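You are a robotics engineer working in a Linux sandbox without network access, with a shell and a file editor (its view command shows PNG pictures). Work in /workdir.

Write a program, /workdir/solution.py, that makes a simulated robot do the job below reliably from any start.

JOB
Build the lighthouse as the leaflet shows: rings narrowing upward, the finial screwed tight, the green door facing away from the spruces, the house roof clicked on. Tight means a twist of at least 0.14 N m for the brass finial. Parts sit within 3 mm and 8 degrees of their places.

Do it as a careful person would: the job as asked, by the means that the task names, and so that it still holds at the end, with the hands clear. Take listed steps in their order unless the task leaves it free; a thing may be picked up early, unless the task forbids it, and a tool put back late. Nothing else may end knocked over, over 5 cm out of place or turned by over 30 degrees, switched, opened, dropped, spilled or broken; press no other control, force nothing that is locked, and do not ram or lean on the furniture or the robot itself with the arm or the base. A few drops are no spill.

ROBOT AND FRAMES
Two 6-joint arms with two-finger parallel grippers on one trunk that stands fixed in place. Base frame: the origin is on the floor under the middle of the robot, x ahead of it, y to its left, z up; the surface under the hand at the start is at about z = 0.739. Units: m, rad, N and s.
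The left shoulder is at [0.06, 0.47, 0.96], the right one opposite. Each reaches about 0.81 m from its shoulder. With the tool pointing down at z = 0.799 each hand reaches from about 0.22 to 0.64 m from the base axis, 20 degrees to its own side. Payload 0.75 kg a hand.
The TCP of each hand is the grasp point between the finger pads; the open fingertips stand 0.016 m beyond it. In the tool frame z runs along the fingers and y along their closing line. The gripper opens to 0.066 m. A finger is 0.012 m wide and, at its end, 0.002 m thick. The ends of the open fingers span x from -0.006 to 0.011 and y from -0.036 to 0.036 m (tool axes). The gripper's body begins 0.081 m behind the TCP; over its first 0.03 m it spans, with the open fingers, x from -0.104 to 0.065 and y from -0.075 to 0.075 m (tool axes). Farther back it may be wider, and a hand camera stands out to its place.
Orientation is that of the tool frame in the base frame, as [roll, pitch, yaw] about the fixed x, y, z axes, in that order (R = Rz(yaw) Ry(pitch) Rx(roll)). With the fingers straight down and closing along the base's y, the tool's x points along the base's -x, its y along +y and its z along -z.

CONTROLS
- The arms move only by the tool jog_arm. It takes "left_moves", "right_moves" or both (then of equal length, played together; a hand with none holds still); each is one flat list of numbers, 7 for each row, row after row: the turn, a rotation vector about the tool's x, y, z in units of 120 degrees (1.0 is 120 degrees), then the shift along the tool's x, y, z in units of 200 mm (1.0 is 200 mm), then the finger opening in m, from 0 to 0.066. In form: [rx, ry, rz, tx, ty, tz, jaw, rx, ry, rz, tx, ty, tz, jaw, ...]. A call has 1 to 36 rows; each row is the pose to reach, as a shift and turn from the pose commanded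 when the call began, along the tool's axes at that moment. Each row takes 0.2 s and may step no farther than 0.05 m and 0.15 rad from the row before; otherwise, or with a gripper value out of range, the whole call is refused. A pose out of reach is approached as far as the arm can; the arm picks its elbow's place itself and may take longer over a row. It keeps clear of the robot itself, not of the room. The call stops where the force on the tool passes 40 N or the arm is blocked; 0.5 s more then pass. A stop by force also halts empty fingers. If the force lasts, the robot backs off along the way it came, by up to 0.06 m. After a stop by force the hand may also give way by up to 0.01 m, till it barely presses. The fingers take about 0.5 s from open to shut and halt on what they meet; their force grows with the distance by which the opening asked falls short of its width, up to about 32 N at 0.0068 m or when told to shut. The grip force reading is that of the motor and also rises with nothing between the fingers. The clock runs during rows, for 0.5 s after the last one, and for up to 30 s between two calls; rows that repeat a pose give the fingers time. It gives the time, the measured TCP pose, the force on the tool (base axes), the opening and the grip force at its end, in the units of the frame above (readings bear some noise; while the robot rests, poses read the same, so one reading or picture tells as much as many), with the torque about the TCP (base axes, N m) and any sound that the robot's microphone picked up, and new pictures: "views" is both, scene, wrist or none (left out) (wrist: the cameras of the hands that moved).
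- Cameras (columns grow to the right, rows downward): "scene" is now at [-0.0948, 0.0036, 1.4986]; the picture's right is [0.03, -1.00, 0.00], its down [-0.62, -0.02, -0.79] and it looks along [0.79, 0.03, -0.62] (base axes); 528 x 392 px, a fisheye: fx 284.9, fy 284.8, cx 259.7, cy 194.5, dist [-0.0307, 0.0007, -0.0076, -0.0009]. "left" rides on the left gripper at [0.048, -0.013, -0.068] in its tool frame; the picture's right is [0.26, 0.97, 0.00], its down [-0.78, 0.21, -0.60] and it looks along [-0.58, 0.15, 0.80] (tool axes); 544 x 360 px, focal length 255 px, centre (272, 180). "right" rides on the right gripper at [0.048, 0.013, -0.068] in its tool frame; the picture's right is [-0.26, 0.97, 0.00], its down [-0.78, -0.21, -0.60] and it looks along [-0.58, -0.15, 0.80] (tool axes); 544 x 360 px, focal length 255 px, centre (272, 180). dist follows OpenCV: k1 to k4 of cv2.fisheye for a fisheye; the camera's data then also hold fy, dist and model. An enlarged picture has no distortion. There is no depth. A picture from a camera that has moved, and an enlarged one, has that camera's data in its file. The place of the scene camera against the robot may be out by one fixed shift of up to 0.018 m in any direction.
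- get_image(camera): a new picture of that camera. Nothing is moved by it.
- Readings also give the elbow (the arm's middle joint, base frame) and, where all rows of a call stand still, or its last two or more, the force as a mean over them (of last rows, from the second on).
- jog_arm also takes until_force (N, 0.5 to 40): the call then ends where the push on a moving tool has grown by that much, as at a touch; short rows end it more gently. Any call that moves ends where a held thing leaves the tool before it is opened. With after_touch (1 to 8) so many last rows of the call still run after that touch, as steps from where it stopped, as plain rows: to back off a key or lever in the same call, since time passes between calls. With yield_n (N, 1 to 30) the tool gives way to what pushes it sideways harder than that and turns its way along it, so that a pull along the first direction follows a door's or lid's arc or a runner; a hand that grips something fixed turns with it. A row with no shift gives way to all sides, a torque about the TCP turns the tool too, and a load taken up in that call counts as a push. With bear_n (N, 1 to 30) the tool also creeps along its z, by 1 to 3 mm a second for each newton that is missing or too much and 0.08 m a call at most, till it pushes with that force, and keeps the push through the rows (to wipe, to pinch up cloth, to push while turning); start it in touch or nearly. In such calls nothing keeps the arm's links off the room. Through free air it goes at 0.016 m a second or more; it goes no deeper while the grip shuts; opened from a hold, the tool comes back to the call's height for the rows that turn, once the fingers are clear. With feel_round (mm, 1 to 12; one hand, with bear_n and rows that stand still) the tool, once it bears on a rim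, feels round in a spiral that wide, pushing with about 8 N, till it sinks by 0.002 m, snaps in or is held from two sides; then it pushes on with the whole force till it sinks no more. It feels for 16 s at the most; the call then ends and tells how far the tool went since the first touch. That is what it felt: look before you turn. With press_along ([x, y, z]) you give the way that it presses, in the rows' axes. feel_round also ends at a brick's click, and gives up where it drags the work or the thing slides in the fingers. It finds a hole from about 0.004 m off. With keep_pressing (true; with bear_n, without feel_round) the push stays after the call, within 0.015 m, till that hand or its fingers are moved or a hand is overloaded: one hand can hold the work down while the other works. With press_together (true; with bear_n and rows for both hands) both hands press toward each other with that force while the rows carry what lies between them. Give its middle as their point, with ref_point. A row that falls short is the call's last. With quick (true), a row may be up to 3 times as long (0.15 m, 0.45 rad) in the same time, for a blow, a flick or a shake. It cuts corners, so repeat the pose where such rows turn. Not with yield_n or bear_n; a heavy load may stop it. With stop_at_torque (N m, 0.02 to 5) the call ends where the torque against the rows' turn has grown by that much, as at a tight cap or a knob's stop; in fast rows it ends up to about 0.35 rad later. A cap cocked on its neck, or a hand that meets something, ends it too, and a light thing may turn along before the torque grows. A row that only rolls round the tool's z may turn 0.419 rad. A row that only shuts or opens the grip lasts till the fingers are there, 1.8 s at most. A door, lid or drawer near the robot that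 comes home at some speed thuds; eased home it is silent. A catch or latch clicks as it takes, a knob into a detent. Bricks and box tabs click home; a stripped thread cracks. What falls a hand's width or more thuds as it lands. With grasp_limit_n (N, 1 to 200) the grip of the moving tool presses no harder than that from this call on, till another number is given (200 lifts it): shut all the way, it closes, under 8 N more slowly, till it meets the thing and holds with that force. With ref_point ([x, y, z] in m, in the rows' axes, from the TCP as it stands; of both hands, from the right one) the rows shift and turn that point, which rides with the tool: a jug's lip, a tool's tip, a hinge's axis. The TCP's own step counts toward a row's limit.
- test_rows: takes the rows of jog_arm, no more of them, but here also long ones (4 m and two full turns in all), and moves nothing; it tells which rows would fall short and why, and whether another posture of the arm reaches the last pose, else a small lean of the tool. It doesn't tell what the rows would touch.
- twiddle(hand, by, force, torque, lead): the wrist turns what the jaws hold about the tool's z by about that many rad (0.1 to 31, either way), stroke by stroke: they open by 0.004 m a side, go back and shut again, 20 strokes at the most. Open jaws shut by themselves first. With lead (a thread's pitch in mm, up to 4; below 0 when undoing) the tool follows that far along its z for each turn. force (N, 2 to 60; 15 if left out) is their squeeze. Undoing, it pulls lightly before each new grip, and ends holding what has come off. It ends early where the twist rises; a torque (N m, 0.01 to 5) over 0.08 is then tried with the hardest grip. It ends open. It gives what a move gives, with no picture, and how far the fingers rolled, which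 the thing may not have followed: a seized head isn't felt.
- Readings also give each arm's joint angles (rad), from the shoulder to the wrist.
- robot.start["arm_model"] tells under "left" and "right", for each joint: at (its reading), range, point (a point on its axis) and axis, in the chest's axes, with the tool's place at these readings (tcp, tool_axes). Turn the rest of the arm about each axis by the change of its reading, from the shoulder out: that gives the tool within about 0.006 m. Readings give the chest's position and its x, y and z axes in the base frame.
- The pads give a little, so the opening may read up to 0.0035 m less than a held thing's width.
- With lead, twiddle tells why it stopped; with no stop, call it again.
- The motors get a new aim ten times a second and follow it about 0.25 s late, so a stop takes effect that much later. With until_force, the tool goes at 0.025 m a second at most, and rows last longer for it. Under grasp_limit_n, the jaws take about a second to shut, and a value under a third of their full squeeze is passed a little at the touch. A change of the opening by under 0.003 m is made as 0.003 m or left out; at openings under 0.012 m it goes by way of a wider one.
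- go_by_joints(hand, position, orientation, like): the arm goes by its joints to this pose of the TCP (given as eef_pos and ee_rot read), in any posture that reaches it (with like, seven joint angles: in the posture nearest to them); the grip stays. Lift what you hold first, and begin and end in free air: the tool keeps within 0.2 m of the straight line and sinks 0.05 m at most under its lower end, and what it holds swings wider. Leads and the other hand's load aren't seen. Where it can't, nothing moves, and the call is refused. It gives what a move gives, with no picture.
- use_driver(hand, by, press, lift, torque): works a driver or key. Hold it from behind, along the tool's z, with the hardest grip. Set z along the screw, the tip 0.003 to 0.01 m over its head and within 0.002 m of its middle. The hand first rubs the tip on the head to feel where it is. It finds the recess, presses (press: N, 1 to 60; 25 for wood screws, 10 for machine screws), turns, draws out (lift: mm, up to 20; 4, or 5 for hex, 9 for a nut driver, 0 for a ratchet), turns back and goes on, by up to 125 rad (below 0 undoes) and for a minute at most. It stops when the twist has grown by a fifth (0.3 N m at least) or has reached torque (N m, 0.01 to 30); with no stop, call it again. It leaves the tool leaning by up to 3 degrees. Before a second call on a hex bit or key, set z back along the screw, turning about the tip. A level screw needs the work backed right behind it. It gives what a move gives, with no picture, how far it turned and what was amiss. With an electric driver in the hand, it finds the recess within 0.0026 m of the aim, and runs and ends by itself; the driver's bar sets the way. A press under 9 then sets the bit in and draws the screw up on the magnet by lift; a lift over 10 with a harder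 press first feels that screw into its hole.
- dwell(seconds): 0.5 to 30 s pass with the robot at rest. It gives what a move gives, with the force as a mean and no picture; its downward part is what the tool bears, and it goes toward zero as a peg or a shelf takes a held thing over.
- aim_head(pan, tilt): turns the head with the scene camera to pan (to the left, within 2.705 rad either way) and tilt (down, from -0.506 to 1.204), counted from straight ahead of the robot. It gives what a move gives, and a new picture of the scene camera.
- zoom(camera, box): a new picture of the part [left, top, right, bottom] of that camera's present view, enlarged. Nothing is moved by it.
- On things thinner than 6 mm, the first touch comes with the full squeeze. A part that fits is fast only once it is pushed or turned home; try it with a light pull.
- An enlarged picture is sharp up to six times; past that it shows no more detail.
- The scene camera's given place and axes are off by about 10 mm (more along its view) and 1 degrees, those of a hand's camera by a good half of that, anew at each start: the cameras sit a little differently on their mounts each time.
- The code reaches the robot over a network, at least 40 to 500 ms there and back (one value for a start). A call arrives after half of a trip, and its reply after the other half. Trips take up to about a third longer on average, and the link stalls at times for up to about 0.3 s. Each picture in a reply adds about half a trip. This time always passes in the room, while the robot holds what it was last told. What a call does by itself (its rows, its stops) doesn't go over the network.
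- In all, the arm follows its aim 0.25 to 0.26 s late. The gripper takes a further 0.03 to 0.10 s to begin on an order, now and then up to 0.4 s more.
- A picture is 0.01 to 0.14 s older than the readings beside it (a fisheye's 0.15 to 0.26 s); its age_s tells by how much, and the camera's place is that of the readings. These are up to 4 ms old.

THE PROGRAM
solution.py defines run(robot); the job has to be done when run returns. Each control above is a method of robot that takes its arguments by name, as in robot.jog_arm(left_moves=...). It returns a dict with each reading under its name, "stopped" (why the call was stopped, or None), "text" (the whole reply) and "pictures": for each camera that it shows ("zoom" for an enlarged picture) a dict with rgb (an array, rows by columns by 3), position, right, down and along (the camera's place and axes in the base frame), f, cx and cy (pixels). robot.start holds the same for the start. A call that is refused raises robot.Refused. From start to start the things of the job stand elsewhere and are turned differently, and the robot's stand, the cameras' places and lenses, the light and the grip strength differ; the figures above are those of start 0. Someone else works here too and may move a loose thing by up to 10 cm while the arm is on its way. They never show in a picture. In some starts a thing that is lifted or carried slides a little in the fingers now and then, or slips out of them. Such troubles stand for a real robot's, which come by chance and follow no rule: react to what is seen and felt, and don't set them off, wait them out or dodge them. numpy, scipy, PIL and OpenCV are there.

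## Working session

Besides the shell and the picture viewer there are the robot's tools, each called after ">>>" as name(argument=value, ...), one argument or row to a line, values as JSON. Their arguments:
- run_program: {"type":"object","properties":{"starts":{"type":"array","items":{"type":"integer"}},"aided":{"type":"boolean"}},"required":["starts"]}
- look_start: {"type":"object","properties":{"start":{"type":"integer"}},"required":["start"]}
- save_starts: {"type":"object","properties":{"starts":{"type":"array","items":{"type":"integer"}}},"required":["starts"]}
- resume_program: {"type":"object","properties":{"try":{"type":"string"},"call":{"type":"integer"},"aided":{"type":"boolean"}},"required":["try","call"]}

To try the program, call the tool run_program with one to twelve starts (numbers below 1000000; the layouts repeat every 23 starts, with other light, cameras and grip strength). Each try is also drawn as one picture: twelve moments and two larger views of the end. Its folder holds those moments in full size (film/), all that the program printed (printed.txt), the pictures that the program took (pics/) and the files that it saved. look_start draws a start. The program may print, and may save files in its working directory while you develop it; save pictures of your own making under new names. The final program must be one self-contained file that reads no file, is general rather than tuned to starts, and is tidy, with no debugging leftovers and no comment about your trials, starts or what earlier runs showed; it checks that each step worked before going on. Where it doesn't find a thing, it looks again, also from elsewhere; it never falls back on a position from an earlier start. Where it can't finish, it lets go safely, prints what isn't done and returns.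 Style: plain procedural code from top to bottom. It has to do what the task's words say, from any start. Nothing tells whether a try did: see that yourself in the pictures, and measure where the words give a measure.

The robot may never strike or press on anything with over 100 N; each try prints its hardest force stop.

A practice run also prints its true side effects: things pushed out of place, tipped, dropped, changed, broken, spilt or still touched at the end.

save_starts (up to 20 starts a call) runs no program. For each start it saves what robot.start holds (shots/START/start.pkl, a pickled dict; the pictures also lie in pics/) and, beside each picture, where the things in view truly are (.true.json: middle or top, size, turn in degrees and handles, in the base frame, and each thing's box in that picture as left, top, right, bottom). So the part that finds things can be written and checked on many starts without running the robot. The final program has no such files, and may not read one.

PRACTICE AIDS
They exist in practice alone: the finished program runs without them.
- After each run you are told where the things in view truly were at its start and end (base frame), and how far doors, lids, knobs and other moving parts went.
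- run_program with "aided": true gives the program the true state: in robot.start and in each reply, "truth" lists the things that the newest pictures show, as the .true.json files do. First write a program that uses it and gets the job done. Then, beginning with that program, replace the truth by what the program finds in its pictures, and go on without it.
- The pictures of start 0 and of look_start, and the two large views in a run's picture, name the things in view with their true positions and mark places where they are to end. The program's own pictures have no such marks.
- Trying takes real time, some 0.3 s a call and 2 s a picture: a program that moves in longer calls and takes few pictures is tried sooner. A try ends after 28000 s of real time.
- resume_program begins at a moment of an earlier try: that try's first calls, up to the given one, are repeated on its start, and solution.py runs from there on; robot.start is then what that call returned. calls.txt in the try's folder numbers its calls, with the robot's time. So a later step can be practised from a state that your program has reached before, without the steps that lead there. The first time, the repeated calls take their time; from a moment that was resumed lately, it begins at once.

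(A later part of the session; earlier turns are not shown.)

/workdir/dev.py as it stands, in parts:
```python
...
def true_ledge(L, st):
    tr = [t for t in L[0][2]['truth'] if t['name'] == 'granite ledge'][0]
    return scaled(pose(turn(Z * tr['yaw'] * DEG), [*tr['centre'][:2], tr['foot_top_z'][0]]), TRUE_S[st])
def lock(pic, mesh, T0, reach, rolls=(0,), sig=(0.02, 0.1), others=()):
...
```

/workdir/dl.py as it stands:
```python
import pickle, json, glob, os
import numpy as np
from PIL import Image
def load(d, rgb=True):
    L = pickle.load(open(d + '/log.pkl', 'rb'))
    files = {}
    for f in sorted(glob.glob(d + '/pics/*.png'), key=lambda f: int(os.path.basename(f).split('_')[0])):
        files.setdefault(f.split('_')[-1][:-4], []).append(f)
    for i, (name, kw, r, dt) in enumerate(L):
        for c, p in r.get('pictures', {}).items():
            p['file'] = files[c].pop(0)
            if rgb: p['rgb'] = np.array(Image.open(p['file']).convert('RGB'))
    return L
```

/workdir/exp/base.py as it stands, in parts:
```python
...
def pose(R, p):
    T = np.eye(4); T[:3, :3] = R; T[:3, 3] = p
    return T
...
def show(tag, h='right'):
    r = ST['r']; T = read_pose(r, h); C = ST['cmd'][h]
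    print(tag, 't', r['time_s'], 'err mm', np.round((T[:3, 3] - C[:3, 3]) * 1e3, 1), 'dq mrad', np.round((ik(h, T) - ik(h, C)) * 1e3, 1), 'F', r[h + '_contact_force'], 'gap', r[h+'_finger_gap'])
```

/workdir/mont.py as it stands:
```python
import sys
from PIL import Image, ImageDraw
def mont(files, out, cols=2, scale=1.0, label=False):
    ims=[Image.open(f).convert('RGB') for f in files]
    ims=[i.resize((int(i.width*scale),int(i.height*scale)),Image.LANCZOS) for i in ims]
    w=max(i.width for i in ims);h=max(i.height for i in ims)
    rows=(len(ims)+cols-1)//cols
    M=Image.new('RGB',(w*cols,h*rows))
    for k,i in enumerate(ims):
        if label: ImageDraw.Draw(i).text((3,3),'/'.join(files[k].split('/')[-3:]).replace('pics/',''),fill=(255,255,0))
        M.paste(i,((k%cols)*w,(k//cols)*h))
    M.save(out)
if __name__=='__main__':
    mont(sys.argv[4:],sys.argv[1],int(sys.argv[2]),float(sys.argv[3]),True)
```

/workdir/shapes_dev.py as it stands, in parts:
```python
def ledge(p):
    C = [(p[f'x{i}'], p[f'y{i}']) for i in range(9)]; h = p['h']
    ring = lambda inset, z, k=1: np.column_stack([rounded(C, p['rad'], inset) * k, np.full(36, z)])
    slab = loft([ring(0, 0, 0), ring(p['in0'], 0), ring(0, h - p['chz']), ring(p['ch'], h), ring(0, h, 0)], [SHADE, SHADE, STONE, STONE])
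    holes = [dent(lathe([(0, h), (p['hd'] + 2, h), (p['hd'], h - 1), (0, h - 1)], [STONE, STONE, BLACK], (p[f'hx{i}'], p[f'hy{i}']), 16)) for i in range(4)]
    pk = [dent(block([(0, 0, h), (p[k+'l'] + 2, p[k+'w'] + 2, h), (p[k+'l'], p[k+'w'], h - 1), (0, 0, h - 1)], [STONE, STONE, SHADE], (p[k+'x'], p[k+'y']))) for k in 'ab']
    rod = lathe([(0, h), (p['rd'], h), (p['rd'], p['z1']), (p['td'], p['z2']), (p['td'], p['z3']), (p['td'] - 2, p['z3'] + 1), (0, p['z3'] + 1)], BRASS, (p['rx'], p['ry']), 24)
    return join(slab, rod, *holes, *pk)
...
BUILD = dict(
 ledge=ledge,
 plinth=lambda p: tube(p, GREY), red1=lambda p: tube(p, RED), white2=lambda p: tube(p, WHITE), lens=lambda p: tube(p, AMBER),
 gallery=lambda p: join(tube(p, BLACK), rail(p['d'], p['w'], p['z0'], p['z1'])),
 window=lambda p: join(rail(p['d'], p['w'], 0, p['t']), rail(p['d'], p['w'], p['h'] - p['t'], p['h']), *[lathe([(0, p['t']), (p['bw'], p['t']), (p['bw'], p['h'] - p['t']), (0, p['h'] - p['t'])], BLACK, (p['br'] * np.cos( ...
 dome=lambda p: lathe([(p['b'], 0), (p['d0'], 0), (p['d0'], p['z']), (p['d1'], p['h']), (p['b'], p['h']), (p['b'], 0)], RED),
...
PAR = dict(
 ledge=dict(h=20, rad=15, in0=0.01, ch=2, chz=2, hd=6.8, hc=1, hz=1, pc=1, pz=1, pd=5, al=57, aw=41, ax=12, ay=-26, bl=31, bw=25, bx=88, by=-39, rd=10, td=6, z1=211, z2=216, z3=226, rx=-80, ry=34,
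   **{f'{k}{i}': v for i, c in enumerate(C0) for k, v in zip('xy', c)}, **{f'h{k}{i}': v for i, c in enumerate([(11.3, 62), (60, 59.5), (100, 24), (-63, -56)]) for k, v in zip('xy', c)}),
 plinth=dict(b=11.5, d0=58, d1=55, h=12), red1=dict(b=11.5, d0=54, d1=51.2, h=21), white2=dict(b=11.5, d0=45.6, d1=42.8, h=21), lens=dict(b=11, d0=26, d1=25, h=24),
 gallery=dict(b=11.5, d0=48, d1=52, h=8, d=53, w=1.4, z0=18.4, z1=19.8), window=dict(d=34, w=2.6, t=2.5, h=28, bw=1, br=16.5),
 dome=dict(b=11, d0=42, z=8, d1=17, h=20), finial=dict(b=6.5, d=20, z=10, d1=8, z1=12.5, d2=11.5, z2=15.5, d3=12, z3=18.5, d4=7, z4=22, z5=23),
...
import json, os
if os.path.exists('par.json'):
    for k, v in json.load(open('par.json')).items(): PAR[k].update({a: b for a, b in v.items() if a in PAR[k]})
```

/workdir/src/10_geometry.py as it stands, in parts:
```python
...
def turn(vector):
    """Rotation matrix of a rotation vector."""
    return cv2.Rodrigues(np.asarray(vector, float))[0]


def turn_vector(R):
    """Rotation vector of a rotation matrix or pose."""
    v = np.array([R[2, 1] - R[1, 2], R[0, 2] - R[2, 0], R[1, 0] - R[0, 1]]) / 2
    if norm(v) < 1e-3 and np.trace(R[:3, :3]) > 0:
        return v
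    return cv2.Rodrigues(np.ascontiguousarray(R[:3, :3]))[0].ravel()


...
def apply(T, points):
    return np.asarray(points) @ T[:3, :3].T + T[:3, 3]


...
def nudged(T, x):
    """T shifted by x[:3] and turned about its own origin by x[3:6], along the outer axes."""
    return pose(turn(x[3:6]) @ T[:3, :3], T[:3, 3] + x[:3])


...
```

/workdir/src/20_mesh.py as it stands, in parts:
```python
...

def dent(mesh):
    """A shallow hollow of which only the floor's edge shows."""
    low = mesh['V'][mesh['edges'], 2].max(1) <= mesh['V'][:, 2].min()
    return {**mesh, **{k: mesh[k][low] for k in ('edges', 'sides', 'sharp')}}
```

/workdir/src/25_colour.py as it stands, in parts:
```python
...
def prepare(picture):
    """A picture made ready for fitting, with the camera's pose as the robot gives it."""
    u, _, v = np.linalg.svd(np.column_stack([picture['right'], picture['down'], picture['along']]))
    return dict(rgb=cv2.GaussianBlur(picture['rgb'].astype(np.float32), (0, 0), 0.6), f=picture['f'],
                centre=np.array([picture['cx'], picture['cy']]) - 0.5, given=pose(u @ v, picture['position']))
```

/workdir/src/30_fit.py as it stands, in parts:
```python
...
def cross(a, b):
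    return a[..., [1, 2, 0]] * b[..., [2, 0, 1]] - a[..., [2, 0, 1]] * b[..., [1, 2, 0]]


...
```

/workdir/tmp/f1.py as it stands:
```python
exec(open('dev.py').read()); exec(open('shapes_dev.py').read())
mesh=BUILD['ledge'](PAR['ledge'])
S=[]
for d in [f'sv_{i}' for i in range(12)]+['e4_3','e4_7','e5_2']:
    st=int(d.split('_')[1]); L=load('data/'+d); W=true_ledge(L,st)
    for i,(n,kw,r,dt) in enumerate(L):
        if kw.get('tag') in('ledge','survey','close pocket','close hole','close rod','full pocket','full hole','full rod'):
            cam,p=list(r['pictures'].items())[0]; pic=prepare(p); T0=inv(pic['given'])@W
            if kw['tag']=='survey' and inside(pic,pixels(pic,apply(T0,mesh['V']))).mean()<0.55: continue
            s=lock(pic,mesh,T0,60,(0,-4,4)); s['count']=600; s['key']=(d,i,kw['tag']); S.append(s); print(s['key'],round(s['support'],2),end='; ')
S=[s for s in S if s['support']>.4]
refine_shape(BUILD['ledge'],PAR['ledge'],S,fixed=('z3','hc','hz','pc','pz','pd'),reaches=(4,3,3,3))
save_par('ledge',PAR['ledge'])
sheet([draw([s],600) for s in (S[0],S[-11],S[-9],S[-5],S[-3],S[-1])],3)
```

View /workdir/tmp/a.png

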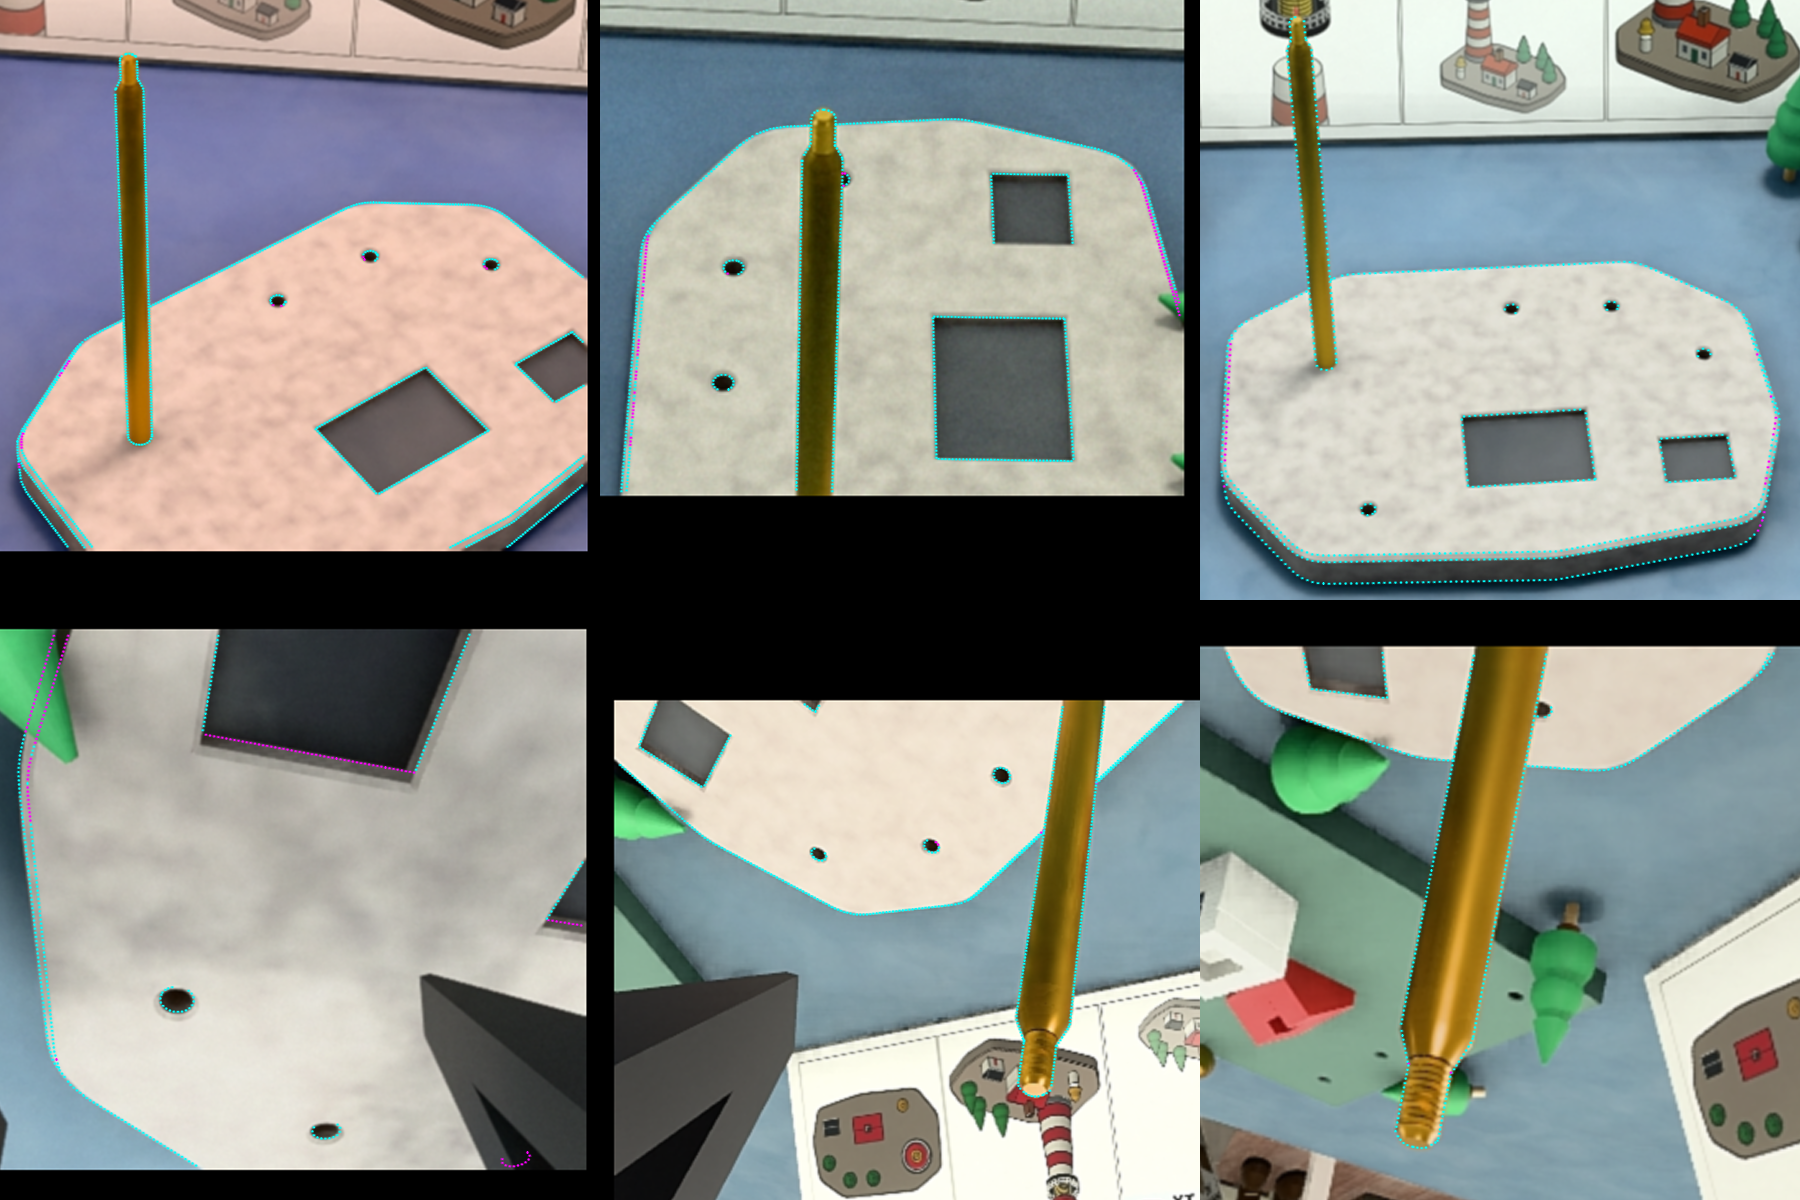

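```bash
cd /workdir && python3 - <<'E'
import re,json
s=open('src/20_mesh.py').read()
a=s.index("def dent")
s=s[:a]+'''def dent(mesh):
    """A hollow without the edges of its mouth, which hardly show."""
    low = mesh['V'][mesh['edges'], 2].max(1) < mesh['V'][:, 2].max()
    return {**mesh, **{k: mesh[k][low] for k in ('edges', 'sides', 'sharp')}}

'''
open('src/20_mesh.py','w').write(s)
s=open('shapes_dev.py').read()
s=s.replace("(0, 0, h - 1)], [STONE, STONE, SHADE]","(p[k+'l'], p[k+'w'], h - p['pd']), (0, 0, h - p['pd'])], [STONE, STONE, SHADE, SHADE]")
s=s.replace("ring(0, 0, 0), ring(p['in0'], 0)","ring(0, p['zb'], 0), ring(p['in0'], p['zb'])").replace("ledge=dict(h=20,","ledge=dict(h=20, zb=3,")
open('shapes_dev.py','w').write(s)
d=json.load(open('par.json')); L=d['ledge']
for k in L: L[k]*=0.985
L.update(h=22.5,zb=3,pd=4,z1=211.6,z2=216.8,z3=226,rx=-79,ry=31.4,in0=0.01)
for k,(x,y) in zip(('h%s0','h%s1','h%s2','h%s3','a%s','b%s'),((90,28),(138,26),(178,-8),(16,-88),(90,-58),(166,-70))): L[k%'x']=x-79; L[k%'y']=y+31.4
json.dump(d,open('par.json','w'))
E
sed -i "s/fixed=('z3','hc','hz','pc','pz','pd')/fixed=('z3','hc','hz','pc','pz','in0','rx','ry','ax','ay','bx','by',*[f'h{k}{i}' for k in 'xy' for i in range(4)])/; s/print(s\['key'\],round(s\['support'\],2),end='; ')//" tmp/f1.py; python3 tmp/f1.py
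cat > tmp/f2.py <<'E'
exec(open('dev.py').read()); exec(open('shapes_dev.py').read())
mesh=BUILD['ledge'](PAR['ledge']); print(mesh['V'].min(0)*1e3,mesh['V'].max(0)*1e3)
out=[]
for st in (3,7):
    L=load(f'data/e4_{st}'); W=true_ledge(L,st)
    for i,(n,kw,r,dt) in enumerate(L):
        if kw.get('tag') in('cal','step'):
            cam,p=list(r['pictures'].items())[0]; pic=prepare(p); T0=inv(pic['given'])@W
            s=lock(pic,mesh,T0,36,(0,-4,4)); T=s['T']; s['place']=lambda x:nudged(T,x); s['count']=600
            x,C=fit([s],[.05]*3+[.3]*3,(3,3))
            out.append(dict(st=st,i=i,h=cam,tag=kw['tag'],T=nudged(T,x),C=C,W=W,given=pic['given'],last=kw['last'],cmd=kw['cmd'][cam],support=s['support']))
print(np.array([o['support'] for o in out]))
pickle.dump(out,open('tmp/cal.pkl','wb'))
E
python3 tmp/f2.py
```

```text
h=22.65(±0.4) zb=3.81(±0.4) rad=20.26(±0.4) ch=1.75 chz=2.52 hd=6.49 pd=5.07 al=57.66 aw=41.33 bl=31.99 bw=25.51 rd=9.74 td=5.79 z1=211.87(±0.5) z2=216.60(±0.5) x0=-125.25 y0=57.60(±0.4) x1=-128.71 y1=-33.18(±0.4) x2=-93.11(±0.3) y2=-82.35 x3=18.54(±0.7) y3=-88.38 x4=111.40 y4=-74.72 x5=128.79 y5=-17.44(±0.4) x6=123.07 y6=51.18(±0.3) x7=74.89(±0.4) y7=87.37 x8=-70.38(±0.5) y8=89.53 | support [0.92 0.89 0.91 0.92 0.95 0.85 0.92 0.92 0.93 0.92 0.94 0.88 0.93 0.93]
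[-128.44  -88.3     3.81] [128.52  89.45 227.  ]
[0.79 0.78 0.69 0.85 0.67 0.77 0.89 0.67 0.81 0.77 0.82 0.72 0.61 0.72 0.74 0.77 0.88 0.82 0.79 0.78 0.88 0.84 0.78 0.89 0.77 0.83 0.86 0.86 0.83 0.76 0.72 0.86 0.82 0.84 0.88 0.83 0.8  0.8  0.8  0.82 0.81 0.81 0.82
 0.81 0.79 0.79 0.78 0.81 0.8  0.8  0.81 0.81 0.81 0.8  0.8  0.81 0.8  0.8  0.8  0.8  0.77 0.79 0.8  0.81 0.79 0.8  0.8  0.72 0.69 0.86 0.83 0.71 0.79 0.67 0.75 0.67 0.88 0.66 0.72 0.7  0.76 0.63 0.76 0.74 0.77 0.69
 0.69 0.78 0.65 0.69 0.84 0.64 0.8  0.71 0.72 0.65 0.6  0.66 0.73 0.76 0.56 0.73 0.72 0.71 0.78 0.85 0.75 0.78 0.73 0.53 0.57 0.73 0.8  0.76 0.73 0.63 0.75 0.87 0.75 0.75 0.76 0.76 0.76 0.76 0.76 0.76 0.77 0.77 0.77
 0.77 0.78 0.79 0.8  0.8  0.8  0.78 0.78 0.77 0.77 0.77 0.77 0.76 0.75 0.75 0.76 0.77 0.77 0.77 0.58 0.7  0.8  0.75 0.8  0.65 0.83 0.71 0.71 0.8  0.88 0.7  0.68 0.68 0.85 0.72]
```

```bash
cd /workdir && cat > tmp/c1.py <<'E'
exec(open('dev.py').read())
from scipy.optimize import least_squares
B={}; exec(open('exp/base.py').read(),B)
D=pickle.load(open('tmp/cal.pkl','rb'))
UP,BEND,FORE,HAND=0.30585,0.19596,0.3,0.1997
def chain(h,q,dl=np.zeros(3)):
    R1=turn(Z*q[0]); a=q[1]+BEND; s=B['SH'][h]
    e=s+R1@np.array([np.sin(a),0,np.cos(a)])*(UP+dl[0]); R3=R1@turn(Y*(q[1]+q[2]-np.pi/2)); R4=R3@turn(X*q[3]); R=R4@turn(Y*q[4])@turn(X*q[5])
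    w=e+R3[:,0]*(FORE+dl[1]); T=pose(R@B['TOOL0'],w+R[:,0]*(HAND+dl[2]))
    return T,[s,s,e,w,w,w],[Z,R1[:,1],R1[:,1],R3[:,0],R4[:,1],R[:,0]]
def torque(h,q):
    T,P,A=chain(h,q); ms=[(0.79,P[1]+0.7*(P[2]-P[1]),2),(0.73,P[2]+0.57*(P[3]-P[2]),3),(0.75,apply(T,[-0.008,0,-0.1]),6)]
    return np.array([sum(np.cross(c-P[j],-Z*m*9.81)@A[j] for m,c,n in ms if j<n) for j in range(6)])
for d in D:
    d['read']=B['read_pose'](d['last'],d['h']); d['q']=B['ik'](d['h'],d['read']); d['qc']=B['ik'](d['h'],d['cmd']); d['tau']=torque(d['h'],d['q'])
    d['mount']=inv(d['read'])@d['given']
G=dict(off=[.03]*6,cam=[.006]*3+[.015]*3,led=[.0005]*3+[1e-5,1e-5,.006],sag=[1e-6,.005,.005,.02,.02,.02],gb=[1e-6,1e-6,1e-6,.01,.01,.01],mb=[.005]*6,gain=[.01]*6,base=[.003]*3+[.005]*3,len=[.002]*3,s2=[.01]*12,s1=[.01]*12)
def model(d,p):
    g=lambda k:p.get(k,np.zeros(len(G[k])))
    q=d['q']; q=q+g('off')+g('sag')*d['tau']+g('gb')*np.tanh(d['tau']/[1,1,1,.05,.05,.02])+g('mb')*np.tanh((d['q']-d['qc'])/.003)+g('gain')*q+g('s2')[:6]*np.sin(2*q)+g('s2')[6:]*np.cos(2*q)+g('s1')[:6]*np.sin(q)+g('s1')[6:]*np.cos(q)
    T=chain(d['h'],q,g('len'))[0]; S=pose(p=B['SH'][d['h']])
    return inv(nudged(S,g('base'))@inv(S)@T@nudged(d['mount'],g('cam')))@nudged(d['W'],g('led'))
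def err(d,p):
    M=model(d,p); T=d['T']; s=norm(T[:3,0])
    return np.concatenate([M[:3,3]-T[:3,3],turn_vector(M[:3,:3]@T[:3,:3].T/s/s)])
def solve(S,keys):
    sig=np.concatenate([G[k] for k in keys]); cut=np.cumsum([len(G[k]) for k in keys])[:-1]
    un=lambda x:dict(zip(keys,np.split(x*sig,cut)))
    Ws=[np.linalg.cholesky(inv(d['C']+np.diag([.0003]*3+[.001]*3)**2)).T for d in S]
    r=least_squares(lambda x:np.concatenate([x]+[W@err(d,un(x)) for d,W in zip(S,Ws)]),np.zeros(len(sig)),max_nfev=5)
    p=un(r.x); E=np.array([err(d,p) for d in S]); return p,E,r.cost
if __name__=='__main__':
  for st in (3,7):
    S=[d for d in D if d['st']==st and d['h']=='right' and d['tag']=='cal']
    print('raw',np.sqrt(np.mean([err(d,{})**2 for d in S],0))*1e3,'meas sd',np.median([np.sqrt(np.diag(d['C'])) for d in S],0)*1e3)
    for keys in ['cam led','off cam led','off cam led sag','off cam led sag gb','off cam led sag gb mb','off cam led sag gb gain','off cam led sag gb base len','off cam led sag gb s1 s2','off cam led sag gb mb gain base len']:
        p,E,c=solve(S,keys.split()); print(st,keys,round(c),np.sqrt((E**2).mean(0))*1e3)
        if keys.endswith(('gb','gain base len')): print({k:v*1e3 for k,v in p.items()})
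E
python3 tmp/c1.py
```

```text
raw [ 5.12  9.42  6.47 17.41 27.18 35.24] meas sd [0.24 0.37 0.93 5.2  4.77 2.52]
3 cam led 4913 [ 3.43  4.43  1.9  15.72 11.42  6.32]
3 off cam led 68 [0.26 0.49 1.06 3.99 3.96 2.04]
3 off cam led sag 53 [0.3  0.46 1.02 4.14 4.04 2.15]
3 off cam led sag gb 51 [0.3  0.46 1.   4.11 3.99 2.18]
{'off': array([  6.39,   7.3 ,  -2.86, -28.88,  11.97, -10.94]), 'cam': array([ -1.93,  -1.82,   5.99, -10.18,   3.61,  -2.93]), 'led': array([-1.15, -1.15, -0.1 , -0.  , -0.  , -6.24]), 'sag': array([-0.  , -0.73,  0.14,  0.23, -0.18,  1.89]), 'gb': array([-0.  ,  0.  ,  0.  , -0.42, -2.18, -0.46])}
3 off cam led sag gb mb 50 [0.29 0.46 1.   4.1  3.87 2.16]
3 off cam led sag gb gain 45 [0.24 0.42 1.   4.23 3.83 2.28]
3 off cam led sag gb base len 36 [0.2  0.4  0.96 3.68 3.89 2.12]
3 off cam led sag gb s1 s2 42 [0.22 0.41 0.95 4.21 3.75 2.23]
3 off cam led sag gb mb gain base len 35 [0.19 0.39 0.93 3.62 3.86 2.07]
{'off': array([  7.17,  -0.21,   6.53, -29.16,  10.82, -11.03]), 'cam': array([-1.85, -1.42,  4.61, -9.01,  3.78, -2.74]), 'led': array([-0.12, -0.06,  0.02,  0.  , -0.  , -4.64]), 'sag': array([-0.  , -0.67, -0.03,  2.94, -3.92,  2.56]), 'gb': array([-0.  ,  0.  ,  0.  , -0.44,  0.  , -1.2 ]), 'mb': array([-0.11, -0.02, -0.03, -0.  , -0.04,  0.37]), 'gain': array([ 1.36,  1.45, -0.72,  1.85, -0.92,  0.86]), 'base': array([ 4.24,  2.13, -0.56,  0.95,  1.94,  0.2 ]), 'len': array([-0.51, -0.33,  0.51])}
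raw [ 4.26  4.52  2.94 11.79 13.17 15.73] meas sd [0.27 0.4  0.96 6.35 5.26 2.73]
7 cam led 989 [ 1.68  2.08  3.01 11.72  9.43  5.09]
7 off cam led 146 [0.34 1.49 2.72 9.01 9.33 4.17]
7 off cam led sag 142 [0.36 1.49 2.7  8.93 9.4  4.21]
7 off cam led sag gb 141 [0.36 1.49 2.69 8.94 9.38 4.24]
{'off': array([ -1.55,   3.74,  -9.66,   1.05,  17.65, -11.9 ]), 'cam': array([-1.91, -3.41, -3.53,  3.99, -4.47, -1.85]), 'led': array([-0.81, -0.74,  0.26, -0.  , -0.  , -6.66]), 'sag': array([ 0.  , -0.29,  0.2 ,  1.35,  0.16, -5.45]), 'gb': array([-0.  , -0.  , -0.  , -0.02,  0.81, -0.25])}
7 off cam led sag gb mb 138 [0.33 1.49 2.67 8.87 9.29 4.22]
7 off cam led sag gb gain 132 [0.3  1.41 2.61 8.83 9.25 4.24]
7 off cam led sag gb base len 111 [0.25 1.37 2.57 7.41 8.68 3.74]
7 off cam led sag gb s1 s2 126 [0.27 1.38 2.56 8.61 8.87 4.31]
7 off cam led sag gb mb gain base len 108 [0.23 1.37 2.54 7.36 8.65 3.71]
{'off': array([ -1.14,   1.03,  -0.77,   0.2 ,  19.45, -13.24]), 'cam': array([-2.05, -2.75, -4.41,  6.23, -3.65, -2.62]), 'led': array([-0.11, -0.03,  0.07,  0.  , -0.  , -4.95]), 'sag': array([-0.  ,  0.14, -0.58, -0.14, -3.56, -1.65]), 'gb': array([ 0.  , -0.  ,  0.  , -0.01,  1.72, -0.79]), 'mb': array([-0.04,  0.21,  0.2 ,  0.18, -0.01,  0.07]), 'gain': array([ 1.76, -2.81, -1.8 , -0.56, -1.87,  0.29]), 'base': array([ 3.79,  1.1 , -2.35,  6.62,  1.02, -0.04]), 'len': array([-1.13, -0.86, -0.49])}
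```

```bash
cd /workdir && cat > tmp/c2.py <<'E'
src=open('tmp/c1.py').read().split("for d in D:")[0]; exec(src)
for name in ('e4_3','e4_7','e5_0','e5_2','e3_3'):
    L=load('data/'+name,False)
    for h in ('right','left'):
        rows=[]; prev=None
        for n,kw,r,dt in L:
            if n=='jog_arm' and h+'_moves' in kw and 'out of reach' not in r['text']:
                try: q=B['ik'](h,B['read_pose'](r,h)); qc=B['ik'](h,kw['cmd'][h])
                except AssertionError: continue
                if prev is not None: rows.append((q-qc,q-prev,torque(h,q)))
                prev=q
        if len(rows)<8: continue
        lag,dq,tau=map(np.array,zip(*rows)); s=f'{name} {h:5s}'
        for j in range(6):
            m=abs(dq[:,j])>0.03; sg=np.sign(dq[m,j]); t=tau[m,j]
            A=np.stack([sg,t if j in (1,2,3,4) else sg*0+1],1); c=np.linalg.lstsq(A,lag[m,j]*1e3,rcond=None)[0]
            s+=f' | {c[0]:5.1f} {c[1]:4.1f} sd{np.std(A@c-lag[m,j]*1e3):4.1f}'
        print(s, tau.mean(0)[1:3])
L=load('data/e5_2',False); k=0
for n,kw,r,dt in L:
    if kw.get('tag')=='joint':
        q=B['ik']('right',B['read_pose'](r,'right')); qc=B['ik']('right',kw['cmd']['right'])
        if k==0: q0=qc
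        k+=1
        if k<66 and k%2==0 or k>=66: print(k,np.round((q-q0)*1e3).astype(int),np.round((q-qc)*1e3).astype(int),r['right_contact_force'])
print(r['text'])
E
python3 tmp/c2.py
```

```text
e4_3 right |  -1.6 -1.4 sd 3.2 | -15.9  1.1 sd 5.1 |  -7.6  0.4 sd 4.2 |  -2.0 -19.3 sd 5.3 |  -1.7  3.3 sd 3.0 |  -2.1 -3.1 sd 6.4 [6.46 3.5 ]
e4_3 left  |  -1.4  3.4 sd 3.3 | -18.5  1.3 sd 6.0 |  -5.9  0.6 sd 4.6 |  -1.4 -30.7 sd 4.9 |  -2.7  7.0 sd 2.8 |  -1.8  6.3 sd 6.0 [5.89 3.58]
e4_7 right |  -1.3 -1.6 sd 4.5 | -15.4  0.8 sd 5.6 |  -7.6  0.7 sd 6.0 |  -0.9 -19.8 sd 7.6 |  -4.2 -1.4 sd 5.3 |   1.0 -5.4 sd 8.5 [6.56 3.47]
e4_7 left  |  -2.6  2.3 sd 4.0 | -15.6  0.5 sd 6.7 |  -6.3  1.3 sd 7.7 |  -3.7 -32.7 sd 4.2 |  -2.9 -1.2 sd 4.1 |  -0.8  3.4 sd 6.5 [5.98 3.59]
e5_0 right |  -4.0  1.0 sd 2.2 | -14.8  1.4 sd 4.6 |  -7.0 -0.0 sd 3.9 | -11.2 -74.7 sd 6.0 |  -2.9 -8.6 sd 3.6 |  -3.8 -8.0 sd 4.2 [6.41 3.08]
e5_0 left  |  -4.4 -1.1 sd 1.5 | -16.9  1.4 sd 6.8 | -10.4  0.3 sd 4.1 | -14.4 -69.2 sd 5.6 |  -9.4  2.3 sd 4.1 |  -8.4  3.0 sd 6.0 [6.99 2.94]
e5_2 right |  -4.4 -0.1 sd 1.4 | -17.9  1.9 sd 3.5 |  -6.8 -1.3 sd 5.8 | -13.8 -91.3 sd 6.6 |  -0.3 14.0 sd 3.5 |  -2.9 -7.4 sd 5.5 [6.57 3.12]
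e3_3 right | -14.2 -14.2 sd 0.0 | -179.9 -107.1 sd 0.0 |   1.9  7.3 sd 0.0 | 289.5 637.0 sd1104.6 | 534.9 -291.2 sd 0.0 |  11.6 -1821.0 sd1913.1 [4.68 3.77]
2 [-1 -4  3 13  5 -6] [-2 -7  5 11  2 -9] [-2.7, -1.7, 0.2]
4 [ 1  6 -4 12 11 -3] [ -4  -3   2   6   2 -12] [-3.9, -2.8, -0.2]
6 [ 3  8 -5 20 12  3] [ -5  -7   5  10  -3 -12] [-2.9, -1.8, 0.4]
8 [  7  16 -12  20  24  18] [-4 -5  2  6  3 -3] [-3.3, -1.7, -0.2]
10 [ 11  21 -14  21  29  21] [-2 -6  4  3  2 -6] [-4.1, -2.3, 0.0]
12 [ 13  24 -13  31  27  21] [ -3  -9   9   9  -6 -12] [-2.5, -2.3, 0.4]
14 [ 15  28 -17  37  36  29] [ -4 -11   9  11  -3 -10] [-3.1, -1.8, -0.8]
16 [ 19  37 -23  37  43  33] [ -4  -8   7   7  -2 -12] [-3.7, -2.8, 0.0]
18 [ 19  38 -26  36  41  32] [-1 -1  0 10  2 -7] [-0.7, -0.4, 0.8]
20 [ 19  37 -25  32  39  34] [ 3  4 -3 10  6  1] [-1.4, -0.6, -0.4]
22 [ 15  38 -27  28  33  25] [ 2 11 -9 10  6 -2] [0.9, 0.2, -0.7]
24 [ 13  37 -23  25  25  15] [ 2 16 -9 11  4 -6] [2.8, 2.0, 0.9]
26 [  9  38 -21  21  21  13] [  2  23 -11  11   6  -2] [3.2, 2.2, -0.3]
28 [  2  37 -14  21  15  -5] [ -2  28  -8  15   6 -14] [4.7, 3.4, -0.7]
30 [  2  35 -13  14  10  -7] [  0  32 -11  12   7 -10] [3.8, 3.0, -1.7]
32 [  2  31 -10   8   8  -6] [  3  34 -12  10  11  -3] [3.0, 3.5, -0.9]
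34 [ -4  22  -1   9  -3 -16] [ 1 31 -7 15  6 -7] [3.9, 2.2, -1.6]
36 [ -7  18  -2   4  -5 -17] [  1  33 -12  14  10  -2] [3.0, 2.5, -1.5]
38 [ -9   9   5  -3 -17 -24] [ 1 30 -9 11  4 -3] [4.3, 2.4, -1.0]
40 [-12   4   7  -6 -19 -34] [  2  31 -11  12   8  -7] [3.9, 2.9, -1.9]
42 [-11   4   8  -7 -16 -26] [-1 25 -6  7  5 -5] [0.5, 1.0, -2.2]
44 [ -8   4   8  -2 -12 -21] [-1 19 -2  8  3 -6] [0.8, -0.9, -1.5]
46 [ -6   4   9  -1  -9 -14] [-2 13  3  5  0 -5] [-2.0, -0.5, -1.6]
48 [ -5   4   8   6  -2 -14] [ -4   7   6   8   1 -11] [-1.4, -1.1, -0.5]
50 [-2  4  3 13  9 -1] [-4  1  5 11  6 -4] [-3.6, -3.5, -0.7]
52 [-1  4  2 12 10  1] [-5 -5  8  6  1 -8] [-2.3, -1.6, 0.1]
54 [ 2  4  2 19 11  5] [ -5 -11  12   9  -4 -10] [-2.8, -2.3, -0.3]
56 [ 7 13 -6 19 19 10] [ -3  -8   8   5  -2 -11] [-2.9, -1.6, 1.7]
58 [  9  22 -15  27  29  14] [ -5  -5   3   9   2 -13] [-3.1, -2.2, -1.2]
60 [ 14  26 -17  26  34  31] [-2 -7  5  4  1 -2] [-3.9, -3.2, 0.2]
62 [ 15  33 -22  35  42  29] [ -4  -6   4   9   3 -10] [-4.1, -2.9, -1.3]
64 [ 18  39 -28  37  49  33] [ -4  -6   2   7   4 -12] [-4.0, -1.8, 0.3]
66 [ 18  39 -26  38  49  32] [ -4  -4   3   9   6 -11] [-3.5, -2.3, 0.1]
67 [ 18  39 -26  38  49  32] [ -3  -3   2  10   7 -10] [-3.5, -2.4, -0.6]
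68 [ 21  39 -28  32  50  38] [ 0 -2 -1  5  9 -3] [-1.7, -1.2, 0.8]
69 [  7  39 -21  17  21   8] [  2  28 -14  10  10  -3] [4.8, 2.9, -0.5]
70 [  1  34 -11  15   7 -11] [  0  32 -10  13   5 -13] [4.7, 3.4, -1.1]
71 [  2  34 -11  10   7   0] [  2  33 -11   9   6  -1] [3.4, 3.2, 0.1]
72 [  2  34 -11  10   7   0] [  2  34 -11  10   7   0] [2.7, 2.7, -1.1]
73 [  2  34 -11  10   7   0] [  3  35 -12  11   8   1] [2.7, 1.8, -1.9]
74 [ 1 31 -9  5  3 -2] [  2  33 -10   6   5   0] [3.6, 2.7, -0.3]
75 [ 1 31 -9  5  3 -2] [  3  34 -11   7   6   1] [5.0, 2.4, -1.4]
76 [ 1 31 -9  5  4 -2] [  3  35 -12   8   7   2] [3.3, 3.0, -1.5]
77 [ 11  31 -12  20  29  22] [-2  5  6  3  3 -4] [-2.7, -2.3, -1.7]
78 [ 15  32 -15  31  33  29] [-2 -3  9  8 -2 -6] [-3.4, -2.5, 0.3]
79 [ 15  32 -14  31  33  30] [-3 -4 10  7 -3 -6] [-3.2, -1.3, -1.3]
80 [ 16  32 -18  32  36  28] [-3 -5  7  7 -2 -9] [-3.9, -3.2, -0.1]
81 [ 16  32 -18  32  36  28] [ -3  -6   8   6  -2 -10] [-3.0, -3.4, -0.6]
82 [ 17  31 -18  31  36  30] [-2 -8  8  5 -3 -9] [-3.0, -2.0, 0.8]
83 [ 19  31 -17  31  36  32] [-2 -9  9  4 -4 -9] [-1.5, -1.3, 1.1]
84 [ 18  36 -25  32  46  31] [ -2  -5   2   5   5 -10] [-3.5, -2.8, -1.0]
time_s: 143.8
left_eef_pos: [0.4774, 0.1469, 1.0055]
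left_ee_rot: [3.128, 0.88, 1.733]
left_contact_force: [1.6, -1.2, 1.0]
left_torque: [0.01, 0.01, -0.01]
left_finger_gap: 0.0659
left_grip_force: 0.1
left_joint angles: [0.414, 0.288, 0.0, 1.614, 0.944, 0.908, -1.473]
left_elbow: [0.1902, 0.413, 1.2308]
right_eef_pos: [0.4385, -0.1889, 0.8689]
right_ee_rot: [3.074, 0.222, -2.133]
right_contact_force: [-3.5, -2.8, -1.0]
right_torque: [0.05, -0.09, 0.0]
right_finger_gap: 0.0659
right_grip_force: 0.1
right_joint angles: [0.574, 0.414, 0.0, 1.67, 0.199, 0.894, -0.555]
right_elbow: [0.207, -0.3751, 1.2111]
right joints allow a turn about the tool's z of: [3.491, -2.443]
chest position: [0.0001, 0.0, 0.9601]
chest axes: [[1.0, 0.0, 0.0], [0.0, 1.0, 0.0], [0.0, 0.0, 1.0]]
head pan, tilt: [-0.384, 1.201]
```

```bash
cd /workdir && cat exp/e3.py; python3 - <<'E'
from dl import *
from mont import mont
L=load('data/e5_2',False); print({tuple(r['head pan, tilt']) for n,kw,r,dt in L if 'head pan, tilt' in r})
L=load('data/e3_3',False)
fs=[(i,kw.get('tag'),list(r['pictures'].values())[0]['file']) for i,(n,kw,r,dt) in enumerate(L) if r.get('pictures')]
print([(i,t,f[-13:]) for i,t,f in fs])
mont([f for i,t,f in fs if t in('grip','finger')][:12],'tmp/a.png',4,0.85)
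mont([f for i,t,f in fs if t in('wrist',)][:4]+['shots/1/pics/'+f for f in os.listdir('shots/1/pics') if f.endswith(('left.png','right.png'))],'tmp/b.png',3,1.2)
E
```

```text
def show(tag, h='right'):
    r = ST['r']; T = read_pose(r, h); C = ST['cmd'][h]
    print(tag, 't', r['time_s'], 'err mm', np.round((T[:3, 3] - C[:3, 3]) * 1e3, 1), 'deg', np.round(np.degrees(logr(T[:3, :3] @ C[:3, :3].T)), 1), 'F', r[h + '_contact_force'], 'gap', r[h+'_finger_gap'], 'dt', round(LOG[-1][3], 2))

def run(robot):
    begin(robot)
    r = move(left=tool([0.25, 0.68, 1.0], 40), right=tool([0.36, -0.21, 1.08], 0), hold=2)
    show('a')
    print(r['text'])
    sc = call('aim_head', pan=0.0, tilt=0.9)['pictures']['scene']
    for roll, jaw in ((0, .066), (45, .066), (45, 0.02), (45, 0.0), (-45, 0.0), (-90, .066), (-135, .066)):
        T = tool([0.25, 0.05, 1.05], 80, 90, roll)
        move(right=T, jaw=jaw, hold=3); show(f'roll {roll}')
        zoom('scene', project(sc, T[:3, 3] - 0.08 * T[:3, 2]), 70, 'grip')
        zoom('scene', project(sc, T[:3, 3] - 0.03 * T[:3, 2]), 35, 'finger')
        call('get_image', camera='right', tag='wrist')
    call('get_image', camera='scene', tag='arm')
    move(right=tool([0.36, -0.15, 1.0], 30), jaw=0.066, hold=2); show('back')
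    p = np.array([0.43, -0.12, 0.86])
    move(right=tool(p, 30), hold=2); show('down')
    call('dwell', seconds=1.0); show('dwell')
    call('dwell', seconds=2.0); show('dwell')
    for ax in range(3):
        for s in (1, 1, 1, 1, -1, -1, -1, -1):
            p[ax] += 0.001 * s
            move(right=tool(p, 30), views='wrist', tag='step'); show(f'ax{ax} {s}')
    finish()
{(-0.384, 1.201)}
[(0, None, '000_scene.png'), (2, None, '002_scene.png'), (4, 'grip', '/004_zoom.png'), (5, 'finger', '/005_zoom.png'), (6, 'wrist', '006_right.png'), (8, 'grip', '/009_zoom.png'), (9, 'finger', '/010_zoom.png'), (10, 'wrist', '011_right.png'), (12, 'grip', '/013_zoom.png'), (13, 'finger', '/014_zoom.png'), (14, 'wrist', '015_right.png'), (16, 'grip', '/017_zoom.png'), (17, 'finger', '/018_zoom.png'), (18, 'wrist', '019_right.png'), (20, 'grip', '/022_zoom.png'), (21, 'finger', '/023_zoom.png'), (22, 'wrist', '024_right.png'), (24, 'grip', '/027_zoom.png'), (25, 'finger', '/028_zoom.png'), (26, 'wrist', '029_right.png'), (28, 'grip', '/031_zoom.png'), (29, 'finger', '/032_zoom.png'), (30, 'wrist', '033_right.png'), (31, 'arm', '034_scene.png'), (36, 'step', '040_right.png'), (37, 'step', '041_right.png'), (38, 'step', '042_right.png'), (39, 'step', '043_right.png'), (40, 'step', '044_right.png'), (41, 'step', '045_right.png'), (42, 'step', '047_right.png'), (43, 'step', '048_right.png'), (44, 'step', '049_right.png'), (45, 'step', '050_right.png'), (46, 'step', '051_right.png'), (47, 'step', '052_right.png'), (48, 'step', '054_right.png'), (49, 'step', '055_right.png'), (50, 'step', '056_right.png'), (51, 'step', '057_right.png'), (52, 'step', '058_right.png'), (53, 'step', '059_right.png'), (54, 'step', '061_right.png'), (55, 'step', '062_right.png'), (56, 'step', '063_right.png'),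 (57, 'step', '064_right.png'), (58, 'step', '065_right.png'), (59, 'step', '066_right.png')]
```

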